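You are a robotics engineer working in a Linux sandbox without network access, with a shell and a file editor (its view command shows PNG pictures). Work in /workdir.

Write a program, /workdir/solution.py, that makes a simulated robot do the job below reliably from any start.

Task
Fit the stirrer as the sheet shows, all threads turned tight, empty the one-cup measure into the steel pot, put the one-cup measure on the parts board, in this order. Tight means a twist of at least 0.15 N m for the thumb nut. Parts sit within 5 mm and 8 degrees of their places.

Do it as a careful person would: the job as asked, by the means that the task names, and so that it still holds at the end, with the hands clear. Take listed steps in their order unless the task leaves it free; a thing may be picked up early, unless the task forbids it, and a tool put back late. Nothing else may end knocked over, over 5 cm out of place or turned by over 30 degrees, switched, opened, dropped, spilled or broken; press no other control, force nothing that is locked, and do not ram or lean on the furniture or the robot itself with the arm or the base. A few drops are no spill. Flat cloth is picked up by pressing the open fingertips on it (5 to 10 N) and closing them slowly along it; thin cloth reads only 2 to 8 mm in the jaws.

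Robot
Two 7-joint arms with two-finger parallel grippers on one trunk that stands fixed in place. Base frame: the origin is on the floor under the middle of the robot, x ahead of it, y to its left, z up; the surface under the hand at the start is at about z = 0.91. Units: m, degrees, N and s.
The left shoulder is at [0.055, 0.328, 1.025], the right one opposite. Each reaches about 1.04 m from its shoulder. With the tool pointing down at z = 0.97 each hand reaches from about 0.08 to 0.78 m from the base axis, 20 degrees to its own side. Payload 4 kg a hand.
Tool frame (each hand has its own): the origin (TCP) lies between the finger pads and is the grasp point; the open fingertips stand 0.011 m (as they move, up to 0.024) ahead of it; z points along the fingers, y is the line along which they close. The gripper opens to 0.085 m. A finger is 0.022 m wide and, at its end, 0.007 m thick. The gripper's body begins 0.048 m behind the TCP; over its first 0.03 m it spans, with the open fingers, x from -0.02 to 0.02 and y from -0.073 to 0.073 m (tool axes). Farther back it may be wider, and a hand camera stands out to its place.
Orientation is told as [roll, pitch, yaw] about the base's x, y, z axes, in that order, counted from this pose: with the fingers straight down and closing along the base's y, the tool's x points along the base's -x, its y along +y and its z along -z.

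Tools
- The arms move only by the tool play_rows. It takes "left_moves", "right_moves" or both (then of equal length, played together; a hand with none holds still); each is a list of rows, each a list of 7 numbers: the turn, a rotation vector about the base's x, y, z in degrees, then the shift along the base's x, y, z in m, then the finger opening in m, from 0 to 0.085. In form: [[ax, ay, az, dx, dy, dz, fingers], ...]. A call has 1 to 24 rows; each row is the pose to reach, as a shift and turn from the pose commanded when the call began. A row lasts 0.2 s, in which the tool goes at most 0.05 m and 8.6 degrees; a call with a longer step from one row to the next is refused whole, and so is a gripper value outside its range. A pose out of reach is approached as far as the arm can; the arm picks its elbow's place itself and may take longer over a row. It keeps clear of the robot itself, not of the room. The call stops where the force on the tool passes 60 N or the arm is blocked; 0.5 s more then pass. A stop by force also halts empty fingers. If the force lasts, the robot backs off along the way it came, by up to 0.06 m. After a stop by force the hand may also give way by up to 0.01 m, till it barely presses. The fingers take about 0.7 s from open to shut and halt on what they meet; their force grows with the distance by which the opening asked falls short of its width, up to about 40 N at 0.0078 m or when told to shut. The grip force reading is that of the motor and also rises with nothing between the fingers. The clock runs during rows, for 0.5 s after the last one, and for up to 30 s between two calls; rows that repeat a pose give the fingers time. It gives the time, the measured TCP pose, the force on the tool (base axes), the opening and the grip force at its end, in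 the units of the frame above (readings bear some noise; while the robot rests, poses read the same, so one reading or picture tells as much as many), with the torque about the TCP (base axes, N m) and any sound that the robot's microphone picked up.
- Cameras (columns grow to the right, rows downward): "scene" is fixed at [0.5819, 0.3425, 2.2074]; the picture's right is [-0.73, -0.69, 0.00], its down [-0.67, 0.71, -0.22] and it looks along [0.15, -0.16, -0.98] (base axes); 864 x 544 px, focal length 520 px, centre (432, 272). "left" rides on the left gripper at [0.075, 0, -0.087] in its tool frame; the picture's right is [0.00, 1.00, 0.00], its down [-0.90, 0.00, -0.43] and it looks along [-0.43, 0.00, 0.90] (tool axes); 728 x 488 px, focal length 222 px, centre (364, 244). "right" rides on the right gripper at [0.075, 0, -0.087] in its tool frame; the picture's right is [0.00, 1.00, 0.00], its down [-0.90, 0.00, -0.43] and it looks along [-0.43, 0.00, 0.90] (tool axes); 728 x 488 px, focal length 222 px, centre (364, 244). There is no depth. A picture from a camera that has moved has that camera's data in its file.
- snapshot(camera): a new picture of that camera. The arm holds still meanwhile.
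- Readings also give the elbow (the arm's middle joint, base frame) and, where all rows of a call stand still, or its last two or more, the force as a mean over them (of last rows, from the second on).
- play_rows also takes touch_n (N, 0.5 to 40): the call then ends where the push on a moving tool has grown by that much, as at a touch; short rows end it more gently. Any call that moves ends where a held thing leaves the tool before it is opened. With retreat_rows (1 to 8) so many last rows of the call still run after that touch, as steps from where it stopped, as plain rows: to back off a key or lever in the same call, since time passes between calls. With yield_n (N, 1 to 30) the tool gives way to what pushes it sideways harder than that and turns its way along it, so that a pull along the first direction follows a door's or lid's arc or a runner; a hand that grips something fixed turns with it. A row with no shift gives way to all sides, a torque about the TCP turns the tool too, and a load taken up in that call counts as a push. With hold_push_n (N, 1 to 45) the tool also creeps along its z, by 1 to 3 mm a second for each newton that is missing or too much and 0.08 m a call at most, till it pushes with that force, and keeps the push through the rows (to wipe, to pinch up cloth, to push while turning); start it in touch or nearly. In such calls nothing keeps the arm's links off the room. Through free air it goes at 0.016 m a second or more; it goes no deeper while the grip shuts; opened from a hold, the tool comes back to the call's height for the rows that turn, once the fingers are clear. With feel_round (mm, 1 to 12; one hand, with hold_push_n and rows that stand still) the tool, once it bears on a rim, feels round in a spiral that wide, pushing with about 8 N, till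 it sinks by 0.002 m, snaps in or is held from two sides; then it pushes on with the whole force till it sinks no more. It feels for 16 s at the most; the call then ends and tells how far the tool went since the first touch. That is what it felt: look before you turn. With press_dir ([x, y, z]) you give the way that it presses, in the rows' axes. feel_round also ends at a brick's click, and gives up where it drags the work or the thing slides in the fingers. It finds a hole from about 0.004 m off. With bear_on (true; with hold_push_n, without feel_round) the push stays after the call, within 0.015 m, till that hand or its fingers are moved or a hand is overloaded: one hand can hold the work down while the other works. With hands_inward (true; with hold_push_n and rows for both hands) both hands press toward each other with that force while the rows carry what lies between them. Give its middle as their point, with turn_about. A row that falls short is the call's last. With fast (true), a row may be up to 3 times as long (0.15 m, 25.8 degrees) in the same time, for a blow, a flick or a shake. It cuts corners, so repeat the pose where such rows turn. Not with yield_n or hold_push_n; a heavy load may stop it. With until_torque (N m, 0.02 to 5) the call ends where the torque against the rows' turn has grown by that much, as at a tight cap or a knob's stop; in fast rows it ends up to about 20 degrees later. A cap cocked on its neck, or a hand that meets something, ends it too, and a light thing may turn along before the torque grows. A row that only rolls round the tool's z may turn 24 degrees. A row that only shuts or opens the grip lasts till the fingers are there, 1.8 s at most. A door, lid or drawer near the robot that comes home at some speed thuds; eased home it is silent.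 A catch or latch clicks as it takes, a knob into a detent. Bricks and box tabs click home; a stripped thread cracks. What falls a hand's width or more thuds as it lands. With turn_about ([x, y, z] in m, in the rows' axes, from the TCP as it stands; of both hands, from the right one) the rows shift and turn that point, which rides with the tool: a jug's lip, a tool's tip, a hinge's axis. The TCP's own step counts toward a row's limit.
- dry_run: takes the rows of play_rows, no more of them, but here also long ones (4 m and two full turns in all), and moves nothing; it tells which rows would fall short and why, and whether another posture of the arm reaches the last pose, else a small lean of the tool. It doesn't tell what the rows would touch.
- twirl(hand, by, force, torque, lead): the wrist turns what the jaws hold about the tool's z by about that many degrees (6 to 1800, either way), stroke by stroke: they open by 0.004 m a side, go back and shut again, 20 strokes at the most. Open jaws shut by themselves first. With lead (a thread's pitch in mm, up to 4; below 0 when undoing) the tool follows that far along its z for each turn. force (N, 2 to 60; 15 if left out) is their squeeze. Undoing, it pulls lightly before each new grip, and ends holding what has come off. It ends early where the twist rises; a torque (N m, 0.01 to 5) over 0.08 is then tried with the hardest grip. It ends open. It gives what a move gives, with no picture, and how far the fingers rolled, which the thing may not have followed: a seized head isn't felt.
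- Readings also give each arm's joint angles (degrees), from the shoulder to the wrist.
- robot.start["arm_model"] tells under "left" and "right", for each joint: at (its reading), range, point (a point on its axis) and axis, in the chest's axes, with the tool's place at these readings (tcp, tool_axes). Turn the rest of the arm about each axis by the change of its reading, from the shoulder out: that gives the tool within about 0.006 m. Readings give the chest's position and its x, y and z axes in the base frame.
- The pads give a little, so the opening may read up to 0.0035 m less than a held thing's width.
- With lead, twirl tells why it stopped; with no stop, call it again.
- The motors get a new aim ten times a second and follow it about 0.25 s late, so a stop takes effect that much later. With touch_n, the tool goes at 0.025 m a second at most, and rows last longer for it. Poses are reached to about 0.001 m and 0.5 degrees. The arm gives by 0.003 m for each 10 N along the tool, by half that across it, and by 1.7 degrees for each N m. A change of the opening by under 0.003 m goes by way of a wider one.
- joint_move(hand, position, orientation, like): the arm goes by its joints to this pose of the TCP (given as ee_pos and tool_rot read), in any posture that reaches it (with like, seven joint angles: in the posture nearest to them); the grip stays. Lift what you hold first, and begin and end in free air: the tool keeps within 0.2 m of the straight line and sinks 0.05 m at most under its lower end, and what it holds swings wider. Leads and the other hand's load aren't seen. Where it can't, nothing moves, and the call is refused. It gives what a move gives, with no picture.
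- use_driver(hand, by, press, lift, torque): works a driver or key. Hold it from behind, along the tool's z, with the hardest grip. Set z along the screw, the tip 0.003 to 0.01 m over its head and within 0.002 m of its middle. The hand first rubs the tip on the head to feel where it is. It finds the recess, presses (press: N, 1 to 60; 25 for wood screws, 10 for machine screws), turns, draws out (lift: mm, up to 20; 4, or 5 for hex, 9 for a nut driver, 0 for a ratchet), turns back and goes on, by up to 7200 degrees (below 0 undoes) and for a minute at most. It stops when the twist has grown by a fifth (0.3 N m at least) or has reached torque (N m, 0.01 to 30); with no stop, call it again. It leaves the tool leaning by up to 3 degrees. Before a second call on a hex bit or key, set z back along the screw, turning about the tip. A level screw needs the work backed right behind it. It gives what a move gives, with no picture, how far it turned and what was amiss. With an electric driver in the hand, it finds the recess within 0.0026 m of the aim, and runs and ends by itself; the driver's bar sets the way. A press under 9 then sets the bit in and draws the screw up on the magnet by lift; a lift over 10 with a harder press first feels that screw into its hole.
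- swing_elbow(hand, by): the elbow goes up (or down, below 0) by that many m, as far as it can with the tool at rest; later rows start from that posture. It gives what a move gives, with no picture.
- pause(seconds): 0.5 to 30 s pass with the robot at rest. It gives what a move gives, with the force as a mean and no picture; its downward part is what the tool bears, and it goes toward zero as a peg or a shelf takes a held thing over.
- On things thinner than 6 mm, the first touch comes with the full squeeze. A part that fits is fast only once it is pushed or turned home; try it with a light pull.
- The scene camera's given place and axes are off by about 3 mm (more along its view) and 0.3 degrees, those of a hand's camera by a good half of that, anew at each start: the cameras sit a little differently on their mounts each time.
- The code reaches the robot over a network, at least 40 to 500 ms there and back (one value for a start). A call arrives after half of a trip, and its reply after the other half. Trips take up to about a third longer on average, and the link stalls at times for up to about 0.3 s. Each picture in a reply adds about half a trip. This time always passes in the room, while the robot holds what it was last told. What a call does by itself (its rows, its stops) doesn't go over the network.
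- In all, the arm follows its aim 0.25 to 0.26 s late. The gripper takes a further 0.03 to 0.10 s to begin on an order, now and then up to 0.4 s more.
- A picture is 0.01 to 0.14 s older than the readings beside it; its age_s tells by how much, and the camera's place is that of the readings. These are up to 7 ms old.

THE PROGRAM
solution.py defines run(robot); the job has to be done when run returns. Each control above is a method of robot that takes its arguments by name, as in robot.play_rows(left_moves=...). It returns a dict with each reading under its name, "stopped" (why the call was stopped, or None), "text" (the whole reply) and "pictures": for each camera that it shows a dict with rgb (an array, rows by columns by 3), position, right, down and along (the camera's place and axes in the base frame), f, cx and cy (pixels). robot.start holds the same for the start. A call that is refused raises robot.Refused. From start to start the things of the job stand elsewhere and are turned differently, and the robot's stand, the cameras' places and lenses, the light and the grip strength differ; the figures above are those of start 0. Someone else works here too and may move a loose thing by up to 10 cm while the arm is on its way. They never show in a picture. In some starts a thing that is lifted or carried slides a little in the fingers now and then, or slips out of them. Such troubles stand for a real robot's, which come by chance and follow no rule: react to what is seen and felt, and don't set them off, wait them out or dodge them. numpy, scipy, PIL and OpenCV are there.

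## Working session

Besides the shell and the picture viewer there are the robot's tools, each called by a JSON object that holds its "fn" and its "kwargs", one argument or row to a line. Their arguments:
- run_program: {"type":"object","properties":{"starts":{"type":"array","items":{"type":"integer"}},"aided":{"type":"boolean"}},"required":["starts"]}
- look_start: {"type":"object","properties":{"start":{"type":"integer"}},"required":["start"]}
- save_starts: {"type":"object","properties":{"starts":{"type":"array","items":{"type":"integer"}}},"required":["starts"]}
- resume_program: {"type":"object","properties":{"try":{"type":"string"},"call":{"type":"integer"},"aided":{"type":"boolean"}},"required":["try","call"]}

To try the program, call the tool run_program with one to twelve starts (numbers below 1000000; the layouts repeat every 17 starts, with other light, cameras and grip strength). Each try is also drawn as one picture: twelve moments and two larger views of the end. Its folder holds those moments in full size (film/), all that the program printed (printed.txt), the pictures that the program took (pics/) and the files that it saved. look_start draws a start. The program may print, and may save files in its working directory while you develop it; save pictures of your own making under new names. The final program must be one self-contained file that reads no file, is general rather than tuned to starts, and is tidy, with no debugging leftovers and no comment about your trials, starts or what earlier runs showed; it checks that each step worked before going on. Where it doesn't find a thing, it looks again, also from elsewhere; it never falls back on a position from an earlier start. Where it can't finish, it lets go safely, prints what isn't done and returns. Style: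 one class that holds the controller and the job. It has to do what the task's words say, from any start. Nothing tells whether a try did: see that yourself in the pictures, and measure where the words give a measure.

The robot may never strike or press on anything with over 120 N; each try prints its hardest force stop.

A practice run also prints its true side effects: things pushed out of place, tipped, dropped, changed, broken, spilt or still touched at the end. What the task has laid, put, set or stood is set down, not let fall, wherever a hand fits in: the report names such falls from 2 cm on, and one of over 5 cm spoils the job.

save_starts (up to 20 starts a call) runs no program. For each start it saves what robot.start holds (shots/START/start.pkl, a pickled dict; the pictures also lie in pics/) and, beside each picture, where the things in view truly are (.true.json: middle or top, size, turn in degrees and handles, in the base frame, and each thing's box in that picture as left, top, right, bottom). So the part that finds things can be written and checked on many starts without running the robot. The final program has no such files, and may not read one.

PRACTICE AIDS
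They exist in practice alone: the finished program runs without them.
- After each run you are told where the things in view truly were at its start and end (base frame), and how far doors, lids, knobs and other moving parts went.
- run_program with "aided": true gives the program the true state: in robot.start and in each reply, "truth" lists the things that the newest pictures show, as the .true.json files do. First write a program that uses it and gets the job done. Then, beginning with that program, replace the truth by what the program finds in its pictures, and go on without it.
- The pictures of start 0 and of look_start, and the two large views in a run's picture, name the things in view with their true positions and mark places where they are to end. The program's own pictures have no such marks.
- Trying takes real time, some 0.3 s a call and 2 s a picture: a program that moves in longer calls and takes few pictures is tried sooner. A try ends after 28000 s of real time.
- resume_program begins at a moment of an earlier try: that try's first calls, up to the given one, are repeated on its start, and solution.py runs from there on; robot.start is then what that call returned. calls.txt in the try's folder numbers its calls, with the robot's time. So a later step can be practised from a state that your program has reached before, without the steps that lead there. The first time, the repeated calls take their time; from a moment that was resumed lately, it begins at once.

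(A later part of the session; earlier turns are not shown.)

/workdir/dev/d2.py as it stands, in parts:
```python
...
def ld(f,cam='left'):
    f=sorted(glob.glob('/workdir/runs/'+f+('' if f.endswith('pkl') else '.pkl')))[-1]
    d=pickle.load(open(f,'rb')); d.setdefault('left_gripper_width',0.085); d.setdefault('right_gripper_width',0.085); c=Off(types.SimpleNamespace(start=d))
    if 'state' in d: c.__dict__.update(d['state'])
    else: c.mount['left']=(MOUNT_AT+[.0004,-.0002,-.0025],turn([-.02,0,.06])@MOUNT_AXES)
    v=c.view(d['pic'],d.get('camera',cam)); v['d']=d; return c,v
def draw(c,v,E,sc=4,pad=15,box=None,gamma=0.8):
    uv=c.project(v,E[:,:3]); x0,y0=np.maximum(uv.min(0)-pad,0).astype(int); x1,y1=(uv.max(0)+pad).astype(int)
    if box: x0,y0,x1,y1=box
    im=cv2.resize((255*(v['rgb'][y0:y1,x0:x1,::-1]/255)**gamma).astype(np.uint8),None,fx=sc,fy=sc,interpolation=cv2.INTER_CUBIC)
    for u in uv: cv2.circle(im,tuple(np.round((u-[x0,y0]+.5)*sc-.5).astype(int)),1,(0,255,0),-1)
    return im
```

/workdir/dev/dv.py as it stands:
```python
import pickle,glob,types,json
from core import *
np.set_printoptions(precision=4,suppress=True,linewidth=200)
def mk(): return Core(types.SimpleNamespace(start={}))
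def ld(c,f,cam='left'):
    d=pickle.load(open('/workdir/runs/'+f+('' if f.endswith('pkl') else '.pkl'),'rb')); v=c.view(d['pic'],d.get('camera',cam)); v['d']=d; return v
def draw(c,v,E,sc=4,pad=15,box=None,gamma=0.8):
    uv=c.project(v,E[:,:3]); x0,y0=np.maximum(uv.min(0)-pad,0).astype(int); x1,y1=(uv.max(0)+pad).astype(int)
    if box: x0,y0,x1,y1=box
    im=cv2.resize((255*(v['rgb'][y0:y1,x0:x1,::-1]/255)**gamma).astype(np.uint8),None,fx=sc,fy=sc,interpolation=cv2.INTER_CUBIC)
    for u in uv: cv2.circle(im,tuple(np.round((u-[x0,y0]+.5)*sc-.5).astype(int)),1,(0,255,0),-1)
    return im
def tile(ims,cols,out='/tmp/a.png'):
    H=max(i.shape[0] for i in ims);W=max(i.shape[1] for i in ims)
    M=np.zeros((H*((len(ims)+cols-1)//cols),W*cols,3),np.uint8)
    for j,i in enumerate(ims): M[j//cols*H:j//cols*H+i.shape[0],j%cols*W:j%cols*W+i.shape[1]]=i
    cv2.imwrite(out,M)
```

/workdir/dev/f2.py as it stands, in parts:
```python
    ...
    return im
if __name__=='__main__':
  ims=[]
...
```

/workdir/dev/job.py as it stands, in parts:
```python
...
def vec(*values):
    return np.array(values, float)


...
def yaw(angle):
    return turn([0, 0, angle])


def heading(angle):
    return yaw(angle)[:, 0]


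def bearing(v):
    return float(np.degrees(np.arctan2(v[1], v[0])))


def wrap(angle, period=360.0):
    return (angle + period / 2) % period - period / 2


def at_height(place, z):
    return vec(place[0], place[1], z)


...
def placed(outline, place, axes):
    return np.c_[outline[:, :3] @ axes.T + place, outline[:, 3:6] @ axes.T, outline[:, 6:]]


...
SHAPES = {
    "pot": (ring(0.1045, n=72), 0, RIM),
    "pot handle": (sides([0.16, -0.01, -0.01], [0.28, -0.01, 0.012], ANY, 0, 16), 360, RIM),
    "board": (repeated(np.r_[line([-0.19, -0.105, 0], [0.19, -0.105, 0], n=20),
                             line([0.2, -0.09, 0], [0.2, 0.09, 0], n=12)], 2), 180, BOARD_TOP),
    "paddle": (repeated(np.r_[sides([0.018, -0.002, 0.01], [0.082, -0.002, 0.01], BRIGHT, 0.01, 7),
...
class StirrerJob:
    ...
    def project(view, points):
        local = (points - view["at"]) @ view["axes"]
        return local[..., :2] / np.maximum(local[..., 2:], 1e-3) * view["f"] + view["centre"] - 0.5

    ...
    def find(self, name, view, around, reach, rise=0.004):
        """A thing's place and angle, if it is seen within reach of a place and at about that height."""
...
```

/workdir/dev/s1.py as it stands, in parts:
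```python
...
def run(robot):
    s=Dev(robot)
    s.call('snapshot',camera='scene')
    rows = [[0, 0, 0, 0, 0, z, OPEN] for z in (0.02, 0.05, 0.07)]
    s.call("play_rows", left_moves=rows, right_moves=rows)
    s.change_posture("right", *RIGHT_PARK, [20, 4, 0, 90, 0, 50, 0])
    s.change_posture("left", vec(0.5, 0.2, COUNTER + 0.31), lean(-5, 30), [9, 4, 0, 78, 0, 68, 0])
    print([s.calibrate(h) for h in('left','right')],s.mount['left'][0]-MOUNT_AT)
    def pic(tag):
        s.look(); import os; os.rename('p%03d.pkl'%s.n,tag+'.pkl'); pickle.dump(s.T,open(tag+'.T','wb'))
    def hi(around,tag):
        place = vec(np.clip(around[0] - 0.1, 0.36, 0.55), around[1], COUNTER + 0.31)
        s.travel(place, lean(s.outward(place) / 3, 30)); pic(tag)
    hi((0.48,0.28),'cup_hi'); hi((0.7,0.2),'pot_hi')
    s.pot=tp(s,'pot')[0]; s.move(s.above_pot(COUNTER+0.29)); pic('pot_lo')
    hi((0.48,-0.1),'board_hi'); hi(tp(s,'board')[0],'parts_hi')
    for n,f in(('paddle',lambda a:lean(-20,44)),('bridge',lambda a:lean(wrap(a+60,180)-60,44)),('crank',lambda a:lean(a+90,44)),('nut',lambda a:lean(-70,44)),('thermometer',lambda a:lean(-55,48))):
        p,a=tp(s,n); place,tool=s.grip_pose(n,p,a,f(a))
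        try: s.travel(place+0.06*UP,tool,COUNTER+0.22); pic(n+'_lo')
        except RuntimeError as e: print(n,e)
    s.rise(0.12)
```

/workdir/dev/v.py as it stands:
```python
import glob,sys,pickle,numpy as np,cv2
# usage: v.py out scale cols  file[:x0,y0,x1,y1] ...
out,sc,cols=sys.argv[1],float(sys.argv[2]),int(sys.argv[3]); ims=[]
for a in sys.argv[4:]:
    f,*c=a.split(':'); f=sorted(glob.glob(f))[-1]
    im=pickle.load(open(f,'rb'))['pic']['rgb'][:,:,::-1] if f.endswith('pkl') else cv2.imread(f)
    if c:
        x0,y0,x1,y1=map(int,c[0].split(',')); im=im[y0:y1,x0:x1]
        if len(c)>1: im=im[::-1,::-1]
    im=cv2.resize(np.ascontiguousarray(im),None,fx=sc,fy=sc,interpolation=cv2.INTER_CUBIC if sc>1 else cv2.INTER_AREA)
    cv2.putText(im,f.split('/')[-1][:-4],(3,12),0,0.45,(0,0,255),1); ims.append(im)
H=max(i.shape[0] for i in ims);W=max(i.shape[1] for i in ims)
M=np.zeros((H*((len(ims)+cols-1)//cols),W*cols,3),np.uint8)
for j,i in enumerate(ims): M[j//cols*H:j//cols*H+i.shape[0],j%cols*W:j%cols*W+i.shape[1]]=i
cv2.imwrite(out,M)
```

{"fn": "run_program", "kwargs": {
  "starts": [102,104,106,109,110,113,117,118],
  "aided": true
}}

```text
start 102: the program ran to its end; ended at 67 s after 29 calls; force stops 0; side effects: none; picture: runs/029_start102/film.png
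truly, at the start (base frame, m): stirring paddle middle [0.516, -0.01, 0.992], turned -48.0 degrees; stirrer bridge middle [0.576, -0.21, 0.934], turned -93.0 degrees; crank arm middle [0.458, -0.146, 0.94], turned -85.0 degrees; milk thermometer middle [0.474, -0.3, 0.98], turned -93.0 degrees; thumb nut middle [0.471, -0.228, 0.926], turned -93.0 degrees; one-cup measure middle [0.479, 0.244, 0.936], turned 26.0 degrees; steel pot middle [0.811, 0.066, 1.0], turned -64.0 degrees; parts board top [0.51, -0.135, 0.918], turned -93.0 degrees; parts board middle [0.51, -0.135, 0.939], turned -93.0 degrees; kitchen scale tare button middle [0.674, 0.38, 0.929], slid to -0.0 (shut 0.0, open 0.002); cooker oven dial middle [0.39, 0.63, 0.833], turned to 0.0 degrees (shut 0.0, open 260.0); glass measuring jug middle [0.757, -0.323, 0.968], turned -78.0 degrees; top left drawer unit drawer middle [0.622, 0.222, 0.779], slid to 0.0 (shut 0.0, open 0.475)
truly, at the end (base frame, m): stirring paddle middle [0.516, -0.01, 0.992], turned -48.0 degrees; stirrer bridge middle [0.576, -0.21, 0.934], turned -93.0 degrees; crank arm middle [0.458, -0.146, 0.94], turned -85.0 degrees; milk thermometer middle [0.474, -0.3, 0.98], turned -93.0 degrees; thumb nut middle [0.471, -0.228, 0.926], turned -93.0 degrees; one-cup measure middle [0.479, 0.244, 0.936], turned 26.0 degrees; steel pot middle [0.811, 0.066, 1.0], turned -64.0 degrees; parts board top [0.51, -0.135, 0.918], turned -93.0 degrees; parts board middle [0.51, -0.135, 0.939], turned -93.0 degrees; orange bottle cap middle [0.793, -0.727, 1.085], turned 178.0 degrees; glass measuring jug middle [0.757, -0.323, 0.968], turned -78.0 degrees; milk bottle cap middle [0.849, -0.198, 1.158], turned -90.0 degrees; small milk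 bottle middle [0.793, -0.727, 1.0], turned 178.0 degrees; orange bottle cap middle [0.84, -0.666, 1.085], turned -128.0 degrees
truly, parts that move: kitchen scale tare button slides from 0 (shut) to 2 (open) mm: -0 at the start, -0 to -0 on the way, -0 at the end; cooker oven dial turns from 0 (shut) to 260 (open) degrees: 0 at the start, 0 to 0 on the way, 0 at the end; top left drawer unit drawer slides from 0 (shut) to 475 (open) mm: 0 at the start, 0 to 0 on the way, 0 at the end; dial turns from 0 (shut) to 355 (open) degrees: 0 at the start, 0 to 0 on the way, 0 at the end
[np.True_, np.True_] [-0.0022  0.0001  0.0023]

start 104: the program ran to its end; ended at 69 s after 27 calls; force stops 0; side effects: none; picture: runs/029_start104/film.png
truly, at the start (base frame, m): stirring paddle middle [0.563, -0.041, 0.992], turned -46.0 degrees; stirrer bridge middle [0.628, -0.239, 0.934], turned -91.0 degrees; crank arm middle [0.508, -0.178, 0.94], turned -83.0 degrees; milk thermometer middle [0.528, -0.332, 0.98], turned -91.0 degrees; thumb nut middle [0.523, -0.26, 0.926], turned -91.0 degrees; one-cup measure middle [0.565, 0.212, 0.936], turned 77.0 degrees; steel pot middle [0.861, 0.066, 1.0], turned -64.0 degrees; parts board top [0.56, -0.166, 0.918], turned -91.0 degrees; parts board middle [0.56, -0.166, 0.939], turned -91.0 degrees; kitchen scale tare button middle [0.724, 0.38, 0.929], slid to -0.0 (shut 0.0, open 0.002); cooker oven dial middle [0.44, 0.63, 0.833], turned to 0.0 degrees (shut 0.0, open 260.0)
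truly, at the end (base frame, m): stirring paddle middle [0.563, -0.041, 0.992], turned -46.0 degrees; stirrer bridge middle [0.628, -0.239, 0.934], turned -91.0 degrees; crank arm middle [0.508, -0.178, 0.94], turned -83.0 degrees; milk thermometer middle [0.528, -0.332, 0.98], turned -91.0 degrees; thumb nut middle [0.523, -0.26, 0.926], turned -91.0 degrees; one-cup measure middle [0.565, 0.212, 0.936], turned 77.0 degrees; steel pot middle [0.861, 0.066, 1.0], turned -64.0 degrees; parts board top [0.56, -0.166, 0.918], turned -91.0 degrees; parts board middle [0.56, -0.166, 0.939], turned -91.0 degrees; glass measuring jug middle [0.807, -0.323, 0.968], turned -78.0 degrees; milk bottle cap middle [0.899, -0.198, 1.158], turned -90.0 degrees; orange bottle cap middle [0.843, -0.727, 1.085], turned 178.0 degrees
truly, parts that move: kitchen scale tare button slides from 0 (shut) to 2 (open) mm: -0 at the start, -0 to -0 on the way, -0 at the end; cooker oven dial turns from 0 (shut) to 260 (open) degrees: 0 at the start, 0 to 0 on the way, 0 at the end; dial turns from 0 (shut) to 355 (open) degrees: 0 at the start, 0 to 0 on the way, 0 at the end
[np.True_, np.True_] [-0.0012  0.0018 -0.001 ]
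bridge the left hand did not get where it should (out of reach)

start 106: the program ran to its end; ended at 63 s after 29 calls; force stops 0; side effects: none; picture: runs/029_start106/film.png
truly, at the start (base frame, m): stirring paddle middle [0.412, 0.014, 0.992], turned -42.0 degrees; stirrer bridge middle [0.494, -0.179, 0.934], turned -87.0 degrees; crank arm middle [0.369, -0.128, 0.94], turned -79.0 degrees; milk thermometer middle [0.401, -0.279, 0.98], turned -87.0 degrees; thumb nut middle [0.391, -0.208, 0.926], turned -87.0 degrees; one-cup measure middle [0.396, 0.307, 0.936], turned 159.0 degrees; steel pot middle [0.711, 0.116, 1.0], turned -64.0 degrees; parts board top [0.42, -0.111, 0.918], turned -87.0 degrees; kitchen scale tare button middle [0.574, 0.43, 0.929], slid to -0.0 (shut 0.0, open 0.002); parts board middle [0.42, -0.111, 0.939], turned -87.0 degrees; glass measuring jug middle [0.657, -0.273, 0.968], turned -78.0 degrees; short wooden spoon middle [0.66, 0.362, 0.918], turned 0.0 degrees; kitchen scale middle [0.66, 0.485, 0.919], turned -90.0 degrees; black pot trivet middle [0.67, 0.2, 0.919], turned -90.0 degrees; top left drawer unit drawer middle [0.522, 0.272, 0.779], slid to 0.0 (shut 0.0, open 0.475); milk bottle cap middle [0.749, -0.148, 1.158], turned -90.0 degrees
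truly, at the end (base frame, m): stirring paddle middle [0.412, 0.014, 0.992], turned -42.0 degrees; stirrer bridge middle [0.494, -0.179, 0.934], turned -87.0 degrees; crank arm middle [0.369, -0.128, 0.94], turned -79.0 degrees; milk thermometer middle [0.401, -0.279, 0.98], turned -87.0 degrees; thumb nut middle [0.391, -0.208, 0.926], turned -87.0 degrees; one-cup measure middle [0.396, 0.307, 0.936], turned 159.0 degrees; steel pot middle [0.711, 0.116, 1.0], turned -64.0 degrees; parts board top [0.42, -0.111, 0.918], turned -87.0 degrees; orange bottle cap middle [0.693, -0.677, 1.085], turned 178.0 degrees; orange bottle cap middle [0.74, -0.616, 1.085], turned -128.0 degrees; small milk bottle middle [0.693, -0.677, 1.0], turned 178.0 degrees; parts board middle [0.42, -0.111, 0.939], turned -87.0 degrees; small milk bottle middle [0.74, -0.616, 1.0], turned -128.0 degrees; glass measuring jug middle [0.657, -0.273, 0.968], turned -78.0 degrees; lid middle [0.653, -0.935, 1.141], turned -152.0 degrees; milk bottle cap middle [0.749, -0.148, 1.158], turned -90.0 degrees
truly, parts that move: kitchen scale tare button slides from 0 (shut) to 2 (open) mm: -0 at the start, -0 to -0 on the way, -0 at the end; top left drawer unit drawer slides from 0 (shut) to 475 (open) mm: 0 at the start, 0 to 0 on the way, 0 at the end; dial turns from 0 (shut) to 355 (open) degrees: 0 at the start, 0 to 0 on the way, 0 at the end
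[np.True_, np.True_] [ 0.0033  0.0012 -0.0029]

start 109: the program ran to its end; ended at 61 s after 29 calls; force stops 0; side effects: none; picture: runs/029_start109/film.png
truly, at the start (base frame, m): stirring paddle middle [0.403, 0.083, 0.992], turned -45.0 degrees; stirrer bridge middle [0.473, -0.114, 0.934], turned -90.0 degrees; crank arm middle [0.351, -0.055, 0.94], turned -82.0 degrees; milk thermometer middle [0.374, -0.209, 0.98], turned -90.0 degrees; thumb nut middle [0.368, -0.137, 0.926], turned -90.0 degrees; one-cup measure middle [0.404, 0.341, 0.936], turned 68.0 degrees; steel pot middle [0.711, 0.116, 1.0], turned -64.0 degrees; parts board top [0.403, -0.042, 0.918], turned -90.0 degrees; kitchen scale tare button middle [0.574, 0.43, 0.929], slid to -0.0 (shut 0.0, open 0.002); glass measuring jug middle [0.657, -0.273, 0.968], turned -78.0 degrees; parts board middle [0.403, -0.042, 0.939], turned -90.0 degrees; short wooden spoon middle [0.66, 0.362, 0.918], turned 0.0 degrees; kitchen scale middle [0.66, 0.485, 0.919], turned -90.0 degrees; black pot trivet middle [0.67, 0.2, 0.919], turned -90.0 degrees; top left drawer unit drawer middle [0.522, 0.272, 0.779], slid to 0.0 (shut 0.0, open 0.475); milk bottle cap middle [0.749, -0.148, 1.158], turned -90.0 degrees
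truly, at the end (base frame, m): stirring paddle middle [0.403, 0.083, 0.992], turned -45.0 degrees; stirrer bridge middle [0.473, -0.114, 0.934], turned -90.0 degrees; crank arm middle [0.351, -0.055, 0.94], turned -82.0 degrees; milk thermometer middle [0.374, -0.209, 0.98], turned -90.0 degrees; thumb nut middle [0.368, -0.137, 0.926], turned -90.0 degrees; one-cup measure middle [0.404, 0.341, 0.936], turned 68.0 degrees; steel pot middle [0.711, 0.116, 1.0], turned -64.0 degrees; parts board top [0.403, -0.042, 0.918], turned -90.0 degrees; orange bottle cap middle [0.693, -0.677, 1.085], turned 178.0 degrees; orange bottle cap middle [0.74, -0.616, 1.085], turned -128.0 degrees; small milk bottle middle [0.693, -0.677, 1.0], turned 178.0 degrees; parts board middle [0.403, -0.042, 0.939], turned -90.0 degrees; small milk bottle middle [0.74, -0.616, 1.0], turned -128.0 degrees; lid middle [0.653, -0.935, 1.141], turned -152.0 degrees; milk bottle cap middle [0.749, -0.148, 1.158], turned -90.0 degrees; glass measuring jug middle [0.657, -0.273, 0.968], turned -78.0 degrees
truly, parts that move: kitchen scale tare button slides from 0 (shut) to 2 (open) mm: -0 at the start, -0 to -0 on the way, -0 at the end; top left drawer unit drawer slides from 0 (shut) to 475 (open) mm: 0 at the start, 0 to 0 on the way, 0 at the end; dial turns from 0 (shut) to 355 (open) degrees: 0 at the start, 0 to 0 on the way, 0 at the end
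[np.True_, np.True_] [-0.0022 -0.0014  0.0023]

start 110: the program ran to its end; ended at 68 s after 29 calls; force stops 0; side effects: none; picture: runs/029_start110/film.png
truly, at the start (base frame, m): stirring paddle middle [0.452, -0.109, 0.992], turned -44.0 degrees; stirrer bridge middle [0.525, -0.305, 0.934], turned -89.0 degrees; crank arm middle [0.403, -0.248, 0.94], turned -81.0 degrees; milk thermometer middle [0.428, -0.401, 0.98], turned -89.0 degrees; thumb nut middle [0.421, -0.329, 0.926], turned -89.0 degrees; one-cup measure middle [0.469, 0.145, 0.936], turned 15.0 degrees; steel pot middle [0.761, 0.016, 1.0], turned -64.0 degrees; parts board top [0.454, -0.234, 0.918], turned -89.0 degrees; parts board middle [0.454, -0.234, 0.939], turned -89.0 degrees; kitchen scale tare button middle [0.624, 0.33, 0.929], slid to -0.0 (shut 0.0, open 0.002); glass measuring jug middle [0.707, -0.373, 0.968], turned -78.0 degrees; cooker oven dial middle [0.34, 0.58, 0.833], turned to 0.0 degrees (shut 0.0, open 260.0); kitchen scale middle [0.71, 0.385, 0.919], turned -90.0 degrees; short wooden spoon middle [0.71, 0.262, 0.918], turned 0.0 degrees; top left drawer unit drawer middle [0.572, 0.172, 0.779], slid to 0.0 (shut 0.0, open 0.475); milk bottle cap middle [0.799, -0.248, 1.158], turned -90.0 degrees
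truly, at the end (base frame, m): stirring paddle middle [0.452, -0.109, 0.992], turned -44.0 degrees; stirrer bridge middle [0.525, -0.305, 0.934], turned -89.0 degrees; crank arm middle [0.403, -0.248, 0.94], turned -81.0 degrees; milk thermometer middle [0.428, -0.401, 0.98], turned -89.0 degrees; thumb nut middle [0.421, -0.329, 0.926], turned -89.0 degrees; one-cup measure middle [0.469, 0.145, 0.936], turned 15.0 degrees; steel pot middle [0.761, 0.016, 1.0], turned -64.0 degrees; parts board top [0.454, -0.234, 0.918], turned -89.0 degrees; parts board middle [0.454, -0.234, 0.939], turned -89.0 degrees; orange bottle cap middle [0.743, -0.777, 1.085], turned 178.0 degrees; orange bottle cap middle [0.79, -0.716, 1.085], turned -128.0 degrees; glass measuring jug middle [0.707, -0.373, 0.968], turned -78.0 degrees; small milk bottle middle [0.743, -0.777, 1.0], turned 178.0 degrees; milk bottle cap middle [0.799, -0.248, 1.158], turned -90.0 degrees; small milk bottle middle [0.79, -0.716, 1.0], turned -128.0 degrees
truly, parts that move: kitchen scale tare button slides from 0 (shut) to 2 (open) mm: -0 at the start, -0 to -0 on the way, -0 at the end; cooker oven dial turns from 0 (shut) to 260 (open) degrees: 0 at the start, 0 to 0 on the way, 0 at the end; top left drawer unit drawer slides from 0 (shut) to 475 (open) mm: 0 at the start, 0 to 0 on the way, 0 at the end; dial turns from 0 (shut) to 355 (open) degrees: 0 at the start, 0 to 0 on the way, 0 at the end
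[np.True_, np.True_] [0.0001 0.0012 0.0006]

start 113: the program ran to its end; ended at 67 s after 29 calls; force stops 0; side effects: none; picture: runs/029_start113/film.png
truly, at the start (base frame, m): stirring paddle middle [0.524, 0.161, 0.992], turned -43.0 degrees; stirrer bridge middle [0.6, -0.034, 0.934], turned -88.0 degrees; crank arm middle [0.476, 0.022, 0.94], turned -80.0 degrees; milk thermometer middle [0.504, -0.131, 0.98], turned -88.0 degrees; thumb nut middle [0.495, -0.06, 0.926], turned -88.0 degrees; one-cup measure middle [0.524, 0.437, 0.936], turned 112.0 degrees; steel pot middle [0.811, 0.216, 1.0], turned -64.0 degrees; parts board top [0.528, 0.036, 0.918], turned -88.0 degrees; kitchen scale tare button middle [0.674, 0.53, 0.929], slid to -0.0 (shut 0.0, open 0.002); black pot trivet middle [0.77, 0.3, 0.919], turned -90.0 degrees; top left drawer unit drawer middle [0.622, 0.372, 0.779], slid to 0.0 (shut 0.0, open 0.475); short wooden spoon middle [0.76, 0.462, 0.918], turned 0.0 degrees; parts board middle [0.528, 0.036, 0.939], turned -88.0 degrees; kitchen scale middle [0.76, 0.585, 0.919], turned -90.0 degrees; glass measuring jug middle [0.757, -0.173, 0.968], turned -78.0 degrees
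truly, at the end (base frame, m): stirring paddle middle [0.524, 0.161, 0.992], turned -43.0 degrees; stirrer bridge middle [0.6, -0.034, 0.934], turned -88.0 degrees; crank arm middle [0.476, 0.022, 0.94], turned -80.0 degrees; milk thermometer middle [0.504, -0.131, 0.98], turned -88.0 degrees; thumb nut middle [0.495, -0.06, 0.926], turned -88.0 degrees; one-cup measure middle [0.524, 0.437, 0.936], turned 112.0 degrees; steel pot middle [0.811, 0.216, 1.0], turned -64.0 degrees; parts board top [0.528, 0.036, 0.918], turned -88.0 degrees; parts board middle [0.528, 0.036, 0.939], turned -88.0 degrees; milk bottle cap middle [0.849, -0.048, 1.158], turned -90.0 degrees; glass measuring jug middle [0.757, -0.173, 0.968], turned -78.0 degrees; lid middle [0.753, -0.835, 1.141], turned -152.0 degrees; orange bottle cap middle [0.793, -0.577, 1.085], turned 178.0 degrees; cream carton middle [0.753, -0.835, 1.026], turned -152.0 degrees; glass milk bottle middle [0.849, -0.048, 1.036], turned -90.0 degrees; small milk bottle middle [0.793, -0.577, 1.0], turned 178.0 degrees
truly, parts that move: kitchen scale tare button slides from 0 (shut) to 2 (open) mm: -0 at the start, -0 to -0 on the way, -0 at the end; top left drawer unit drawer slides from 0 (shut) to 475 (open) mm: 0 at the start, 0 to 0 on the way, 0 at the end; dial turns from 0 (shut) to 355 (open) degrees: 0 at the start, 0 to 0 on the way, 0 at the end
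[np.True_, np.True_] [-0.0005 -0.001   0.0006]

start 117: the program ran to its end; ended at 65 s after 27 calls; force stops 0; side effects: none; picture: runs/029_start117/film.png
truly, at the start (base frame, m): stirring paddle middle [0.562, -0.033, 0.992], turned -43.0 degrees; stirrer bridge middle [0.638, -0.228, 0.934], turned -88.0 degrees; crank arm middle [0.514, -0.173, 0.94], turned -80.0 degrees; milk thermometer middle [0.542, -0.326, 0.98], turned -88.0 degrees; thumb nut middle [0.534, -0.254, 0.926], turned -88.0 degrees; one-cup measure middle [0.552, 0.246, 0.936], turned -134.0 degrees; steel pot middle [0.861, 0.066, 1.0], turned -64.0 degrees; parts board top [0.566, -0.158, 0.918], turned -88.0 degrees; parts board middle [0.566, -0.158, 0.939], turned -88.0 degrees; kitchen scale tare button middle [0.724, 0.38, 0.929], slid to -0.0 (shut 0.0, open 0.002); cooker oven dial middle [0.44, 0.63, 0.833], turned to 0.0 degrees (shut 0.0, open 260.0)
truly, at the end (base frame, m): stirring paddle middle [0.562, -0.033, 0.992], turned -43.0 degrees; stirrer bridge middle [0.638, -0.228, 0.934], turned -88.0 degrees; crank arm middle [0.514, -0.173, 0.94], turned -80.0 degrees; milk thermometer middle [0.542, -0.326, 0.98], turned -88.0 degrees; thumb nut middle [0.534, -0.254, 0.926], turned -88.0 degrees; one-cup measure middle [0.552, 0.246, 0.936], turned -134.0 degrees; steel pot middle [0.861, 0.066, 1.0], turned -64.0 degrees; parts board top [0.566, -0.158, 0.918], turned -88.0 degrees; parts board middle [0.566, -0.158, 0.939], turned -88.0 degrees; glass measuring jug middle [0.807, -0.323, 0.968], turned -78.0 degrees; milk bottle cap middle [0.899, -0.198, 1.158], turned -90.0 degrees; orange bottle cap middle [0.843, -0.727, 1.085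], turned 178.0 degrees; glass milk bottle middle [0.899, -0.198, 1.036], turned -90.0 degrees
truly, parts that move: kitchen scale tare button slides from 0 (shut) to 2 (open) mm: -0 at the start, -0 to -0 on the way, -0 at the end; cooker oven dial turns from 0 (shut) to 260 (open) degrees: 0 at the start, 0 to 0 on the way, 0 at the end; dial turns from 0 (shut) to 355 (open) degrees: 0 at the start, 0 to 0 on the way, 0 at the end
[np.True_, np.True_] [ 0.0019  0.0006 -0.0035]
bridge the left hand did not get where it should (out of reach)

start 118: the program ran to its end; ended at 59 s after 29 calls; force stops 0; side effects: none; picture: runs/029_start118/film.png
truly, at the start (base frame, m): stirring paddle middle [0.553, 0.043, 0.992], turned -45.0 degrees; stirrer bridge middle [0.625, -0.153, 0.934], turned -90.0 degrees; crank arm middle [0.503, -0.095, 0.94], turned -82.0 degrees; milk thermometer middle [0.527, -0.248, 0.98], turned -90.0 degrees; thumb nut middle [0.52, -0.177, 0.926], turned -90.0 degrees; one-cup measure middle [0.555, 0.357, 0.936], turned -129.0 degrees; steel pot middle [0.861, 0.166, 1.0], turned -64.0 degrees; parts board top [0.554, -0.082, 0.918], turned -90.0 degrees; parts board middle [0.554, -0.082, 0.939], turned -90.0 degrees; kitchen scale tare button middle [0.724, 0.48, 0.929], slid to -0.0 (shut 0.0, open 0.002)
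truly, at the end (base frame, m): stirring paddle middle [0.553, 0.043, 0.992], turned -45.0 degrees; stirrer bridge middle [0.625, -0.153, 0.934], turned -90.0 degrees; crank arm middle [0.503, -0.095, 0.94], turned -82.0 degrees; milk thermometer middle [0.527, -0.248, 0.98], turned -90.0 degrees; thumb nut middle [0.52, -0.177, 0.926], turned -90.0 degrees; one-cup measure middle [0.555, 0.357, 0.936], turned -129.0 degrees; steel pot middle [0.861, 0.166, 1.0], turned -64.0 degrees; parts board top [0.554, -0.082, 0.918], turned -90.0 degrees; parts board middle [0.554, -0.082, 0.939], turned -90.0 degrees; glass measuring jug middle [0.807, -0.223, 0.968], turned -78.0 degrees; milk bottle cap middle [0.899, -0.098, 1.158], turned -90.0 degrees; orange bottle cap middle [0.843, -0.627, 1.085], turned 178.0 degrees
truly, parts that move: kitchen scale tare button slides from 0 (shut) to 2 (open) mm: -0 at the start, -0 to -0 on the way, -0 at the end; dial turns from 0 (shut) to 355 (open) degrees: 0 at the start, 0 to 0 on the way, 0 at the end; top left drawer unit drawer slides from 0 (shut) to 475 (open) mm: 0 at the start, 0 to 0 on the way, 0 at the end
[np.True_, np.True_] [0.001  0.0008 0.0002]
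```

```bash
cd /workdir/dev; cat > t2.py <<'EOF'
from d2 import *
import sys
TRUE={'pot':'steel pot','board':'parts board','paddle':'stirring paddle','bridge':'stirrer bridge','crank':'crank arm','nut':'thumb nut','thermometer':'milk thermometer','cup':'one-cup measure'}
def tp(T,name):
    t=T[TRUE[name]]; c=vec(*t['centre']); y=t['yaw']
    c=c+{'pot':-.0945,'cup':-.0435,'crank':.0227}.get(name,0)*heading(y)
    return at_height(c,SHAPES[name][2]),y
cases=[('cup_hi','cup',(.48,.28),.25),('pot_hi','pot',(.7,.2),.3),('pot_lo','pot',None,.12),('board_hi','board',(.48,-.1),.25)]+[('parts_hi',n,'board',.3) for n in('paddle','bridge','crank','nut','thermometer')]+[(n+'_lo',n,None,.12) for n in('paddle','bridge','crank','nut','thermometer')]
if __name__=='__main__':
  for tag,name,around,reach in cases:
    if len(sys.argv)>1 and name not in sys.argv[1:]: continue
    print(tag,name,end=': ')
    for d in sorted(glob.glob('/workdir/runs/029*')):
        d=d.split('/')[-1]
        try: c,v=ld(d+'/'+tag)
        except IndexError: continue
        T=pickle.load(open('/workdir/runs/'+d+'/'+tag+'.T','rb')); p,y=tp(T,name)
        a=p if around is None else tp(T,'board')[0] if around=='board' else around
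        R=[]; c.note=lambda *x:R.append(x); t=time.time(); ok=c.find(name,v,at_height(a,SHAPES[name][2]),reach); t=time.time()-t
        if not R: print('[none]',end=' '); continue
        _,q,ax,sc,sh=R[-1]; per=SHAPES[name][1]
        print('[%s%.0f,%.0f,%.0f%s s%.0f/%.0f]'%('' if ok else 'X ',*((q-p)*1e3),' %.0f°'%wrap(bearing(ax[:,0])-y,per) if per else '',sc*100,sh*100),end=' ')
    print('t%.1f'%t)
EOF
python3 t2.py; python3 v.py /tmp/a.png 0.6 3 '/workdir/runs/029_start102/parts_hi.pkl' '/workdir/runs/029_start104/board_hi.pkl' '/workdir/runs/029_start106/cup_hi.pkl' '/workdir/runs/029_start109/pot_hi.pkl' '/workdir/runs/029_start110/parts_hi.pkl' '/workdir/runs/029_start113/pot_lo.pkl'
```

```text
cup_hi cup: [1,-1,-2 0° s89/90] [2,-0,-4 -1° s81/79] [0,0,-5 1° s83/87] [0,2,-5 -2° s90/81] [1,-2,-4 -1° s80/92] [1,4,-2 0° s91/71] [-2,-2,-0 0° s73/79] [-0,1,2 1° s89/95] t7.6
pot_hi pot: [-1,-2,0 s84/92] [0,-1,-0 s68/76] [1,-1,0 s89/90] [0,-1,-0 s87/82] [0,-1,1 s80/86] [0,-1,-0 s66/86] [-1,-1,-1 s75/78] [1,-0,-1 s61/74] t0.2
pot_lo pot: [0,-1,0 s62/78] [-0,-0,0 s62/74] [1,-1,0 s64/79] [1,-0,-0 s68/79] [0,-1,0 s68/80] [0,-0,0 s65/82] [-0,-1,0 s61/82] [0,-0,1 s63/80] t0.0
board_hi board: [-1,-1,0 0° s90/94] [-1,0,-1 -0° s91/95] [0,-1,-1 0° s85/94] [0,0,-1 -0° s79/96] [1,0,-0 -0° s87/94] [-0,1,0 -0° s88/92] [-2,0,-1 -0° s89/95] [-0,1,-0 0° s89/92] t3.9
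parts_hi paddle: [0,1,-1 0° s76/76] [-0,2,-1 -0° s82/76] [0,0,2 1° s70/100] [1,1,2 -0° s77/96] [2,1,1 -0° s78/78] [1,3,-2 -0° s86/75] [-1,1,0 -0° s78/75] [1,2,-0 0° s79/77] t1.1
parts_hi bridge: [-1,-0,2 0° s71/93] [-0,1,0 -0° s79/91] [-0,-0,1 1° s82/96] [-0,0,0 -0° s78/91] [1,0,1 -0° s68/67] [-1,1,2 -0° s76/96] [-36,2,2 -0° s65/52] [-0,1,1 0° s77/94] t2.8
parts_hi crank: [-1,0,1 0° s90/95] [-0,1,0 -0° s82/93] [0,0,1 0° s83/97] [0,0,-0 -0° s82/90] [0,0,2 -1° s82/93] [-0,1,1 -1° s85/98] [-1,0,2 -1° s83/97] [-0,1,1 0° s81/98] t0.1
parts_hi nut: [-10,57,-2 s84/100] [-1,1,1 s84/100] [0,-1,1 s86/100] [0,0,0 s86/100] [-12,57,-1 s77/100] [-13,58,-2 s84/100] [-2,0,1 s87/100] [0,1,1 s82/100] t0.0
parts_hi thermometer: [1,-6,-6 s72/98] [2,-4,-7 s66/92] [3,-4,-5 s70/94] [2,-3,-5 s75/90] [3,-4,-5 s68/94] [2,-5,-7 s75/94] [2,-4,-7 s68/100] [3,-4,-6 s72/98] t0.1
paddle_lo paddle: [-1,-1,-2 0° s92/100] [-1,1,-2 -0° s89/100] [1,-1,-1 1° s90/100] [0,-0,-3 -0° s93/100] [0,0,-1 -0° s92/100] [0,1,-1 -0° s91/100] [-1,-0,-2 -0° s91/100] [1,2,-1 0° s93/100] t0.5
bridge_lo bridge: [1,0,1 0° s70/95] [0,0,1 0° s70/97] [0,1,1 -0° s67/92] [0,0,1 -0° s69/97] [-0,2,1 -0° s67/97] [0,1,1 0° s70/97] t2.0
crank_lo crank: [-1,-0,1 0° s93/97] [-1,1,0 -0° s91/100] [0,0,1 0° s91/100] [-0,0,0 -0° s90/100] [-1,0,1 -0° s89/100] [-0,0,1 -1° s93/100] [-1,-0,1 -0° s90/100] [-0,1,1 0° s90/100] t0.1
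nut_lo nut: [-1,-0,2 s80/100] [-0,1,3 s87/100] [-0,-0,2 s92/100] [-0,0,3 s92/100] [-1,-0,4 s73/100] [0,1,3 s93/100] [-1,0,3 s92/100] [-0,1,3 s92/100] t0.0
thermometer_lo thermometer: [1,-2,-1 s92/100] [1,-0,-0 s90/100] [2,-2,-1 s89/98] [2,-1,-0 s87/100] [2,-1,0 s91/100] [1,-1,-2 s91/98] [1,-1,-1 s92/100] [2,-1,-1 s93/100] t0.1
```

View /tmp/a.png

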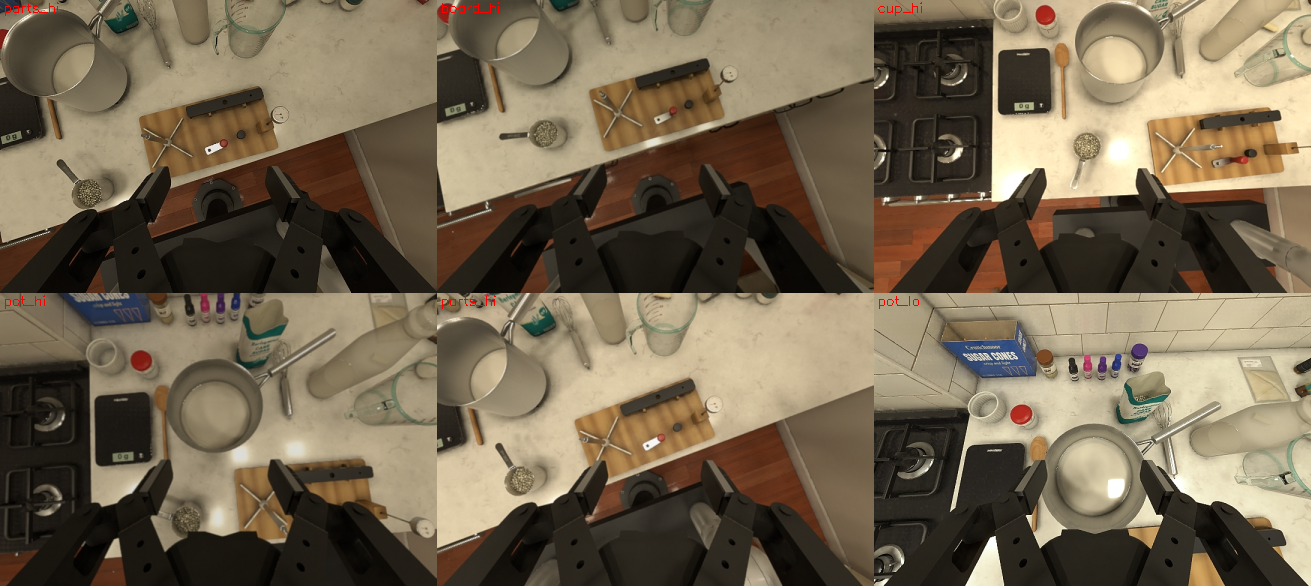

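```bash
cd /workdir/dev; cat > t3.py <<'EOF'
from t2 import *
ims=[]
for d,tag,name in(('029_start117','parts_hi','bridge'),('029_start110','parts_hi','bridge'),('029_start110','nut_lo','nut'),('029_start117','thermometer_lo','thermometer')):
    c,v=ld(d+'/'+tag); T=pickle.load(open('/workdir/runs/'+d+'/'+tag+'.T','rb')); p,y=tp(T,name)
    r=c.find(name,v,p,0.2)
    u=c.project(v,p).astype(int)
    ims.append(draw(c,v,placed(SHAPES[name][0],r[0],yaw(r[1])),sc=3,box=(u[0]-90,u[1]-60,u[0]+90,u[1]+60),gamma=1))
tile(ims,2) if 0 else cv2.imwrite('/tmp/a.png',np.vstack([np.hstack(ims[:2]),np.hstack(ims[2:])]))
EOF
python3 t3.py
```

```text
   > bridge [ 0.6363 -0.2274  0.9446] y91.8 tl0.0 sc0.68 sh0.91
   > bridge [ 0.5258 -0.3046  0.9449] y90.8 tl0.0 sc0.71 sh0.67
   > nut [ 0.4202 -0.3293  0.9376] y0.0 tl0.0 sc0.73 sh1.00
   > thermometer [ 0.5434 -0.3271  1.04  ] y0.0 tl0.0 sc0.92 sh1.00
```

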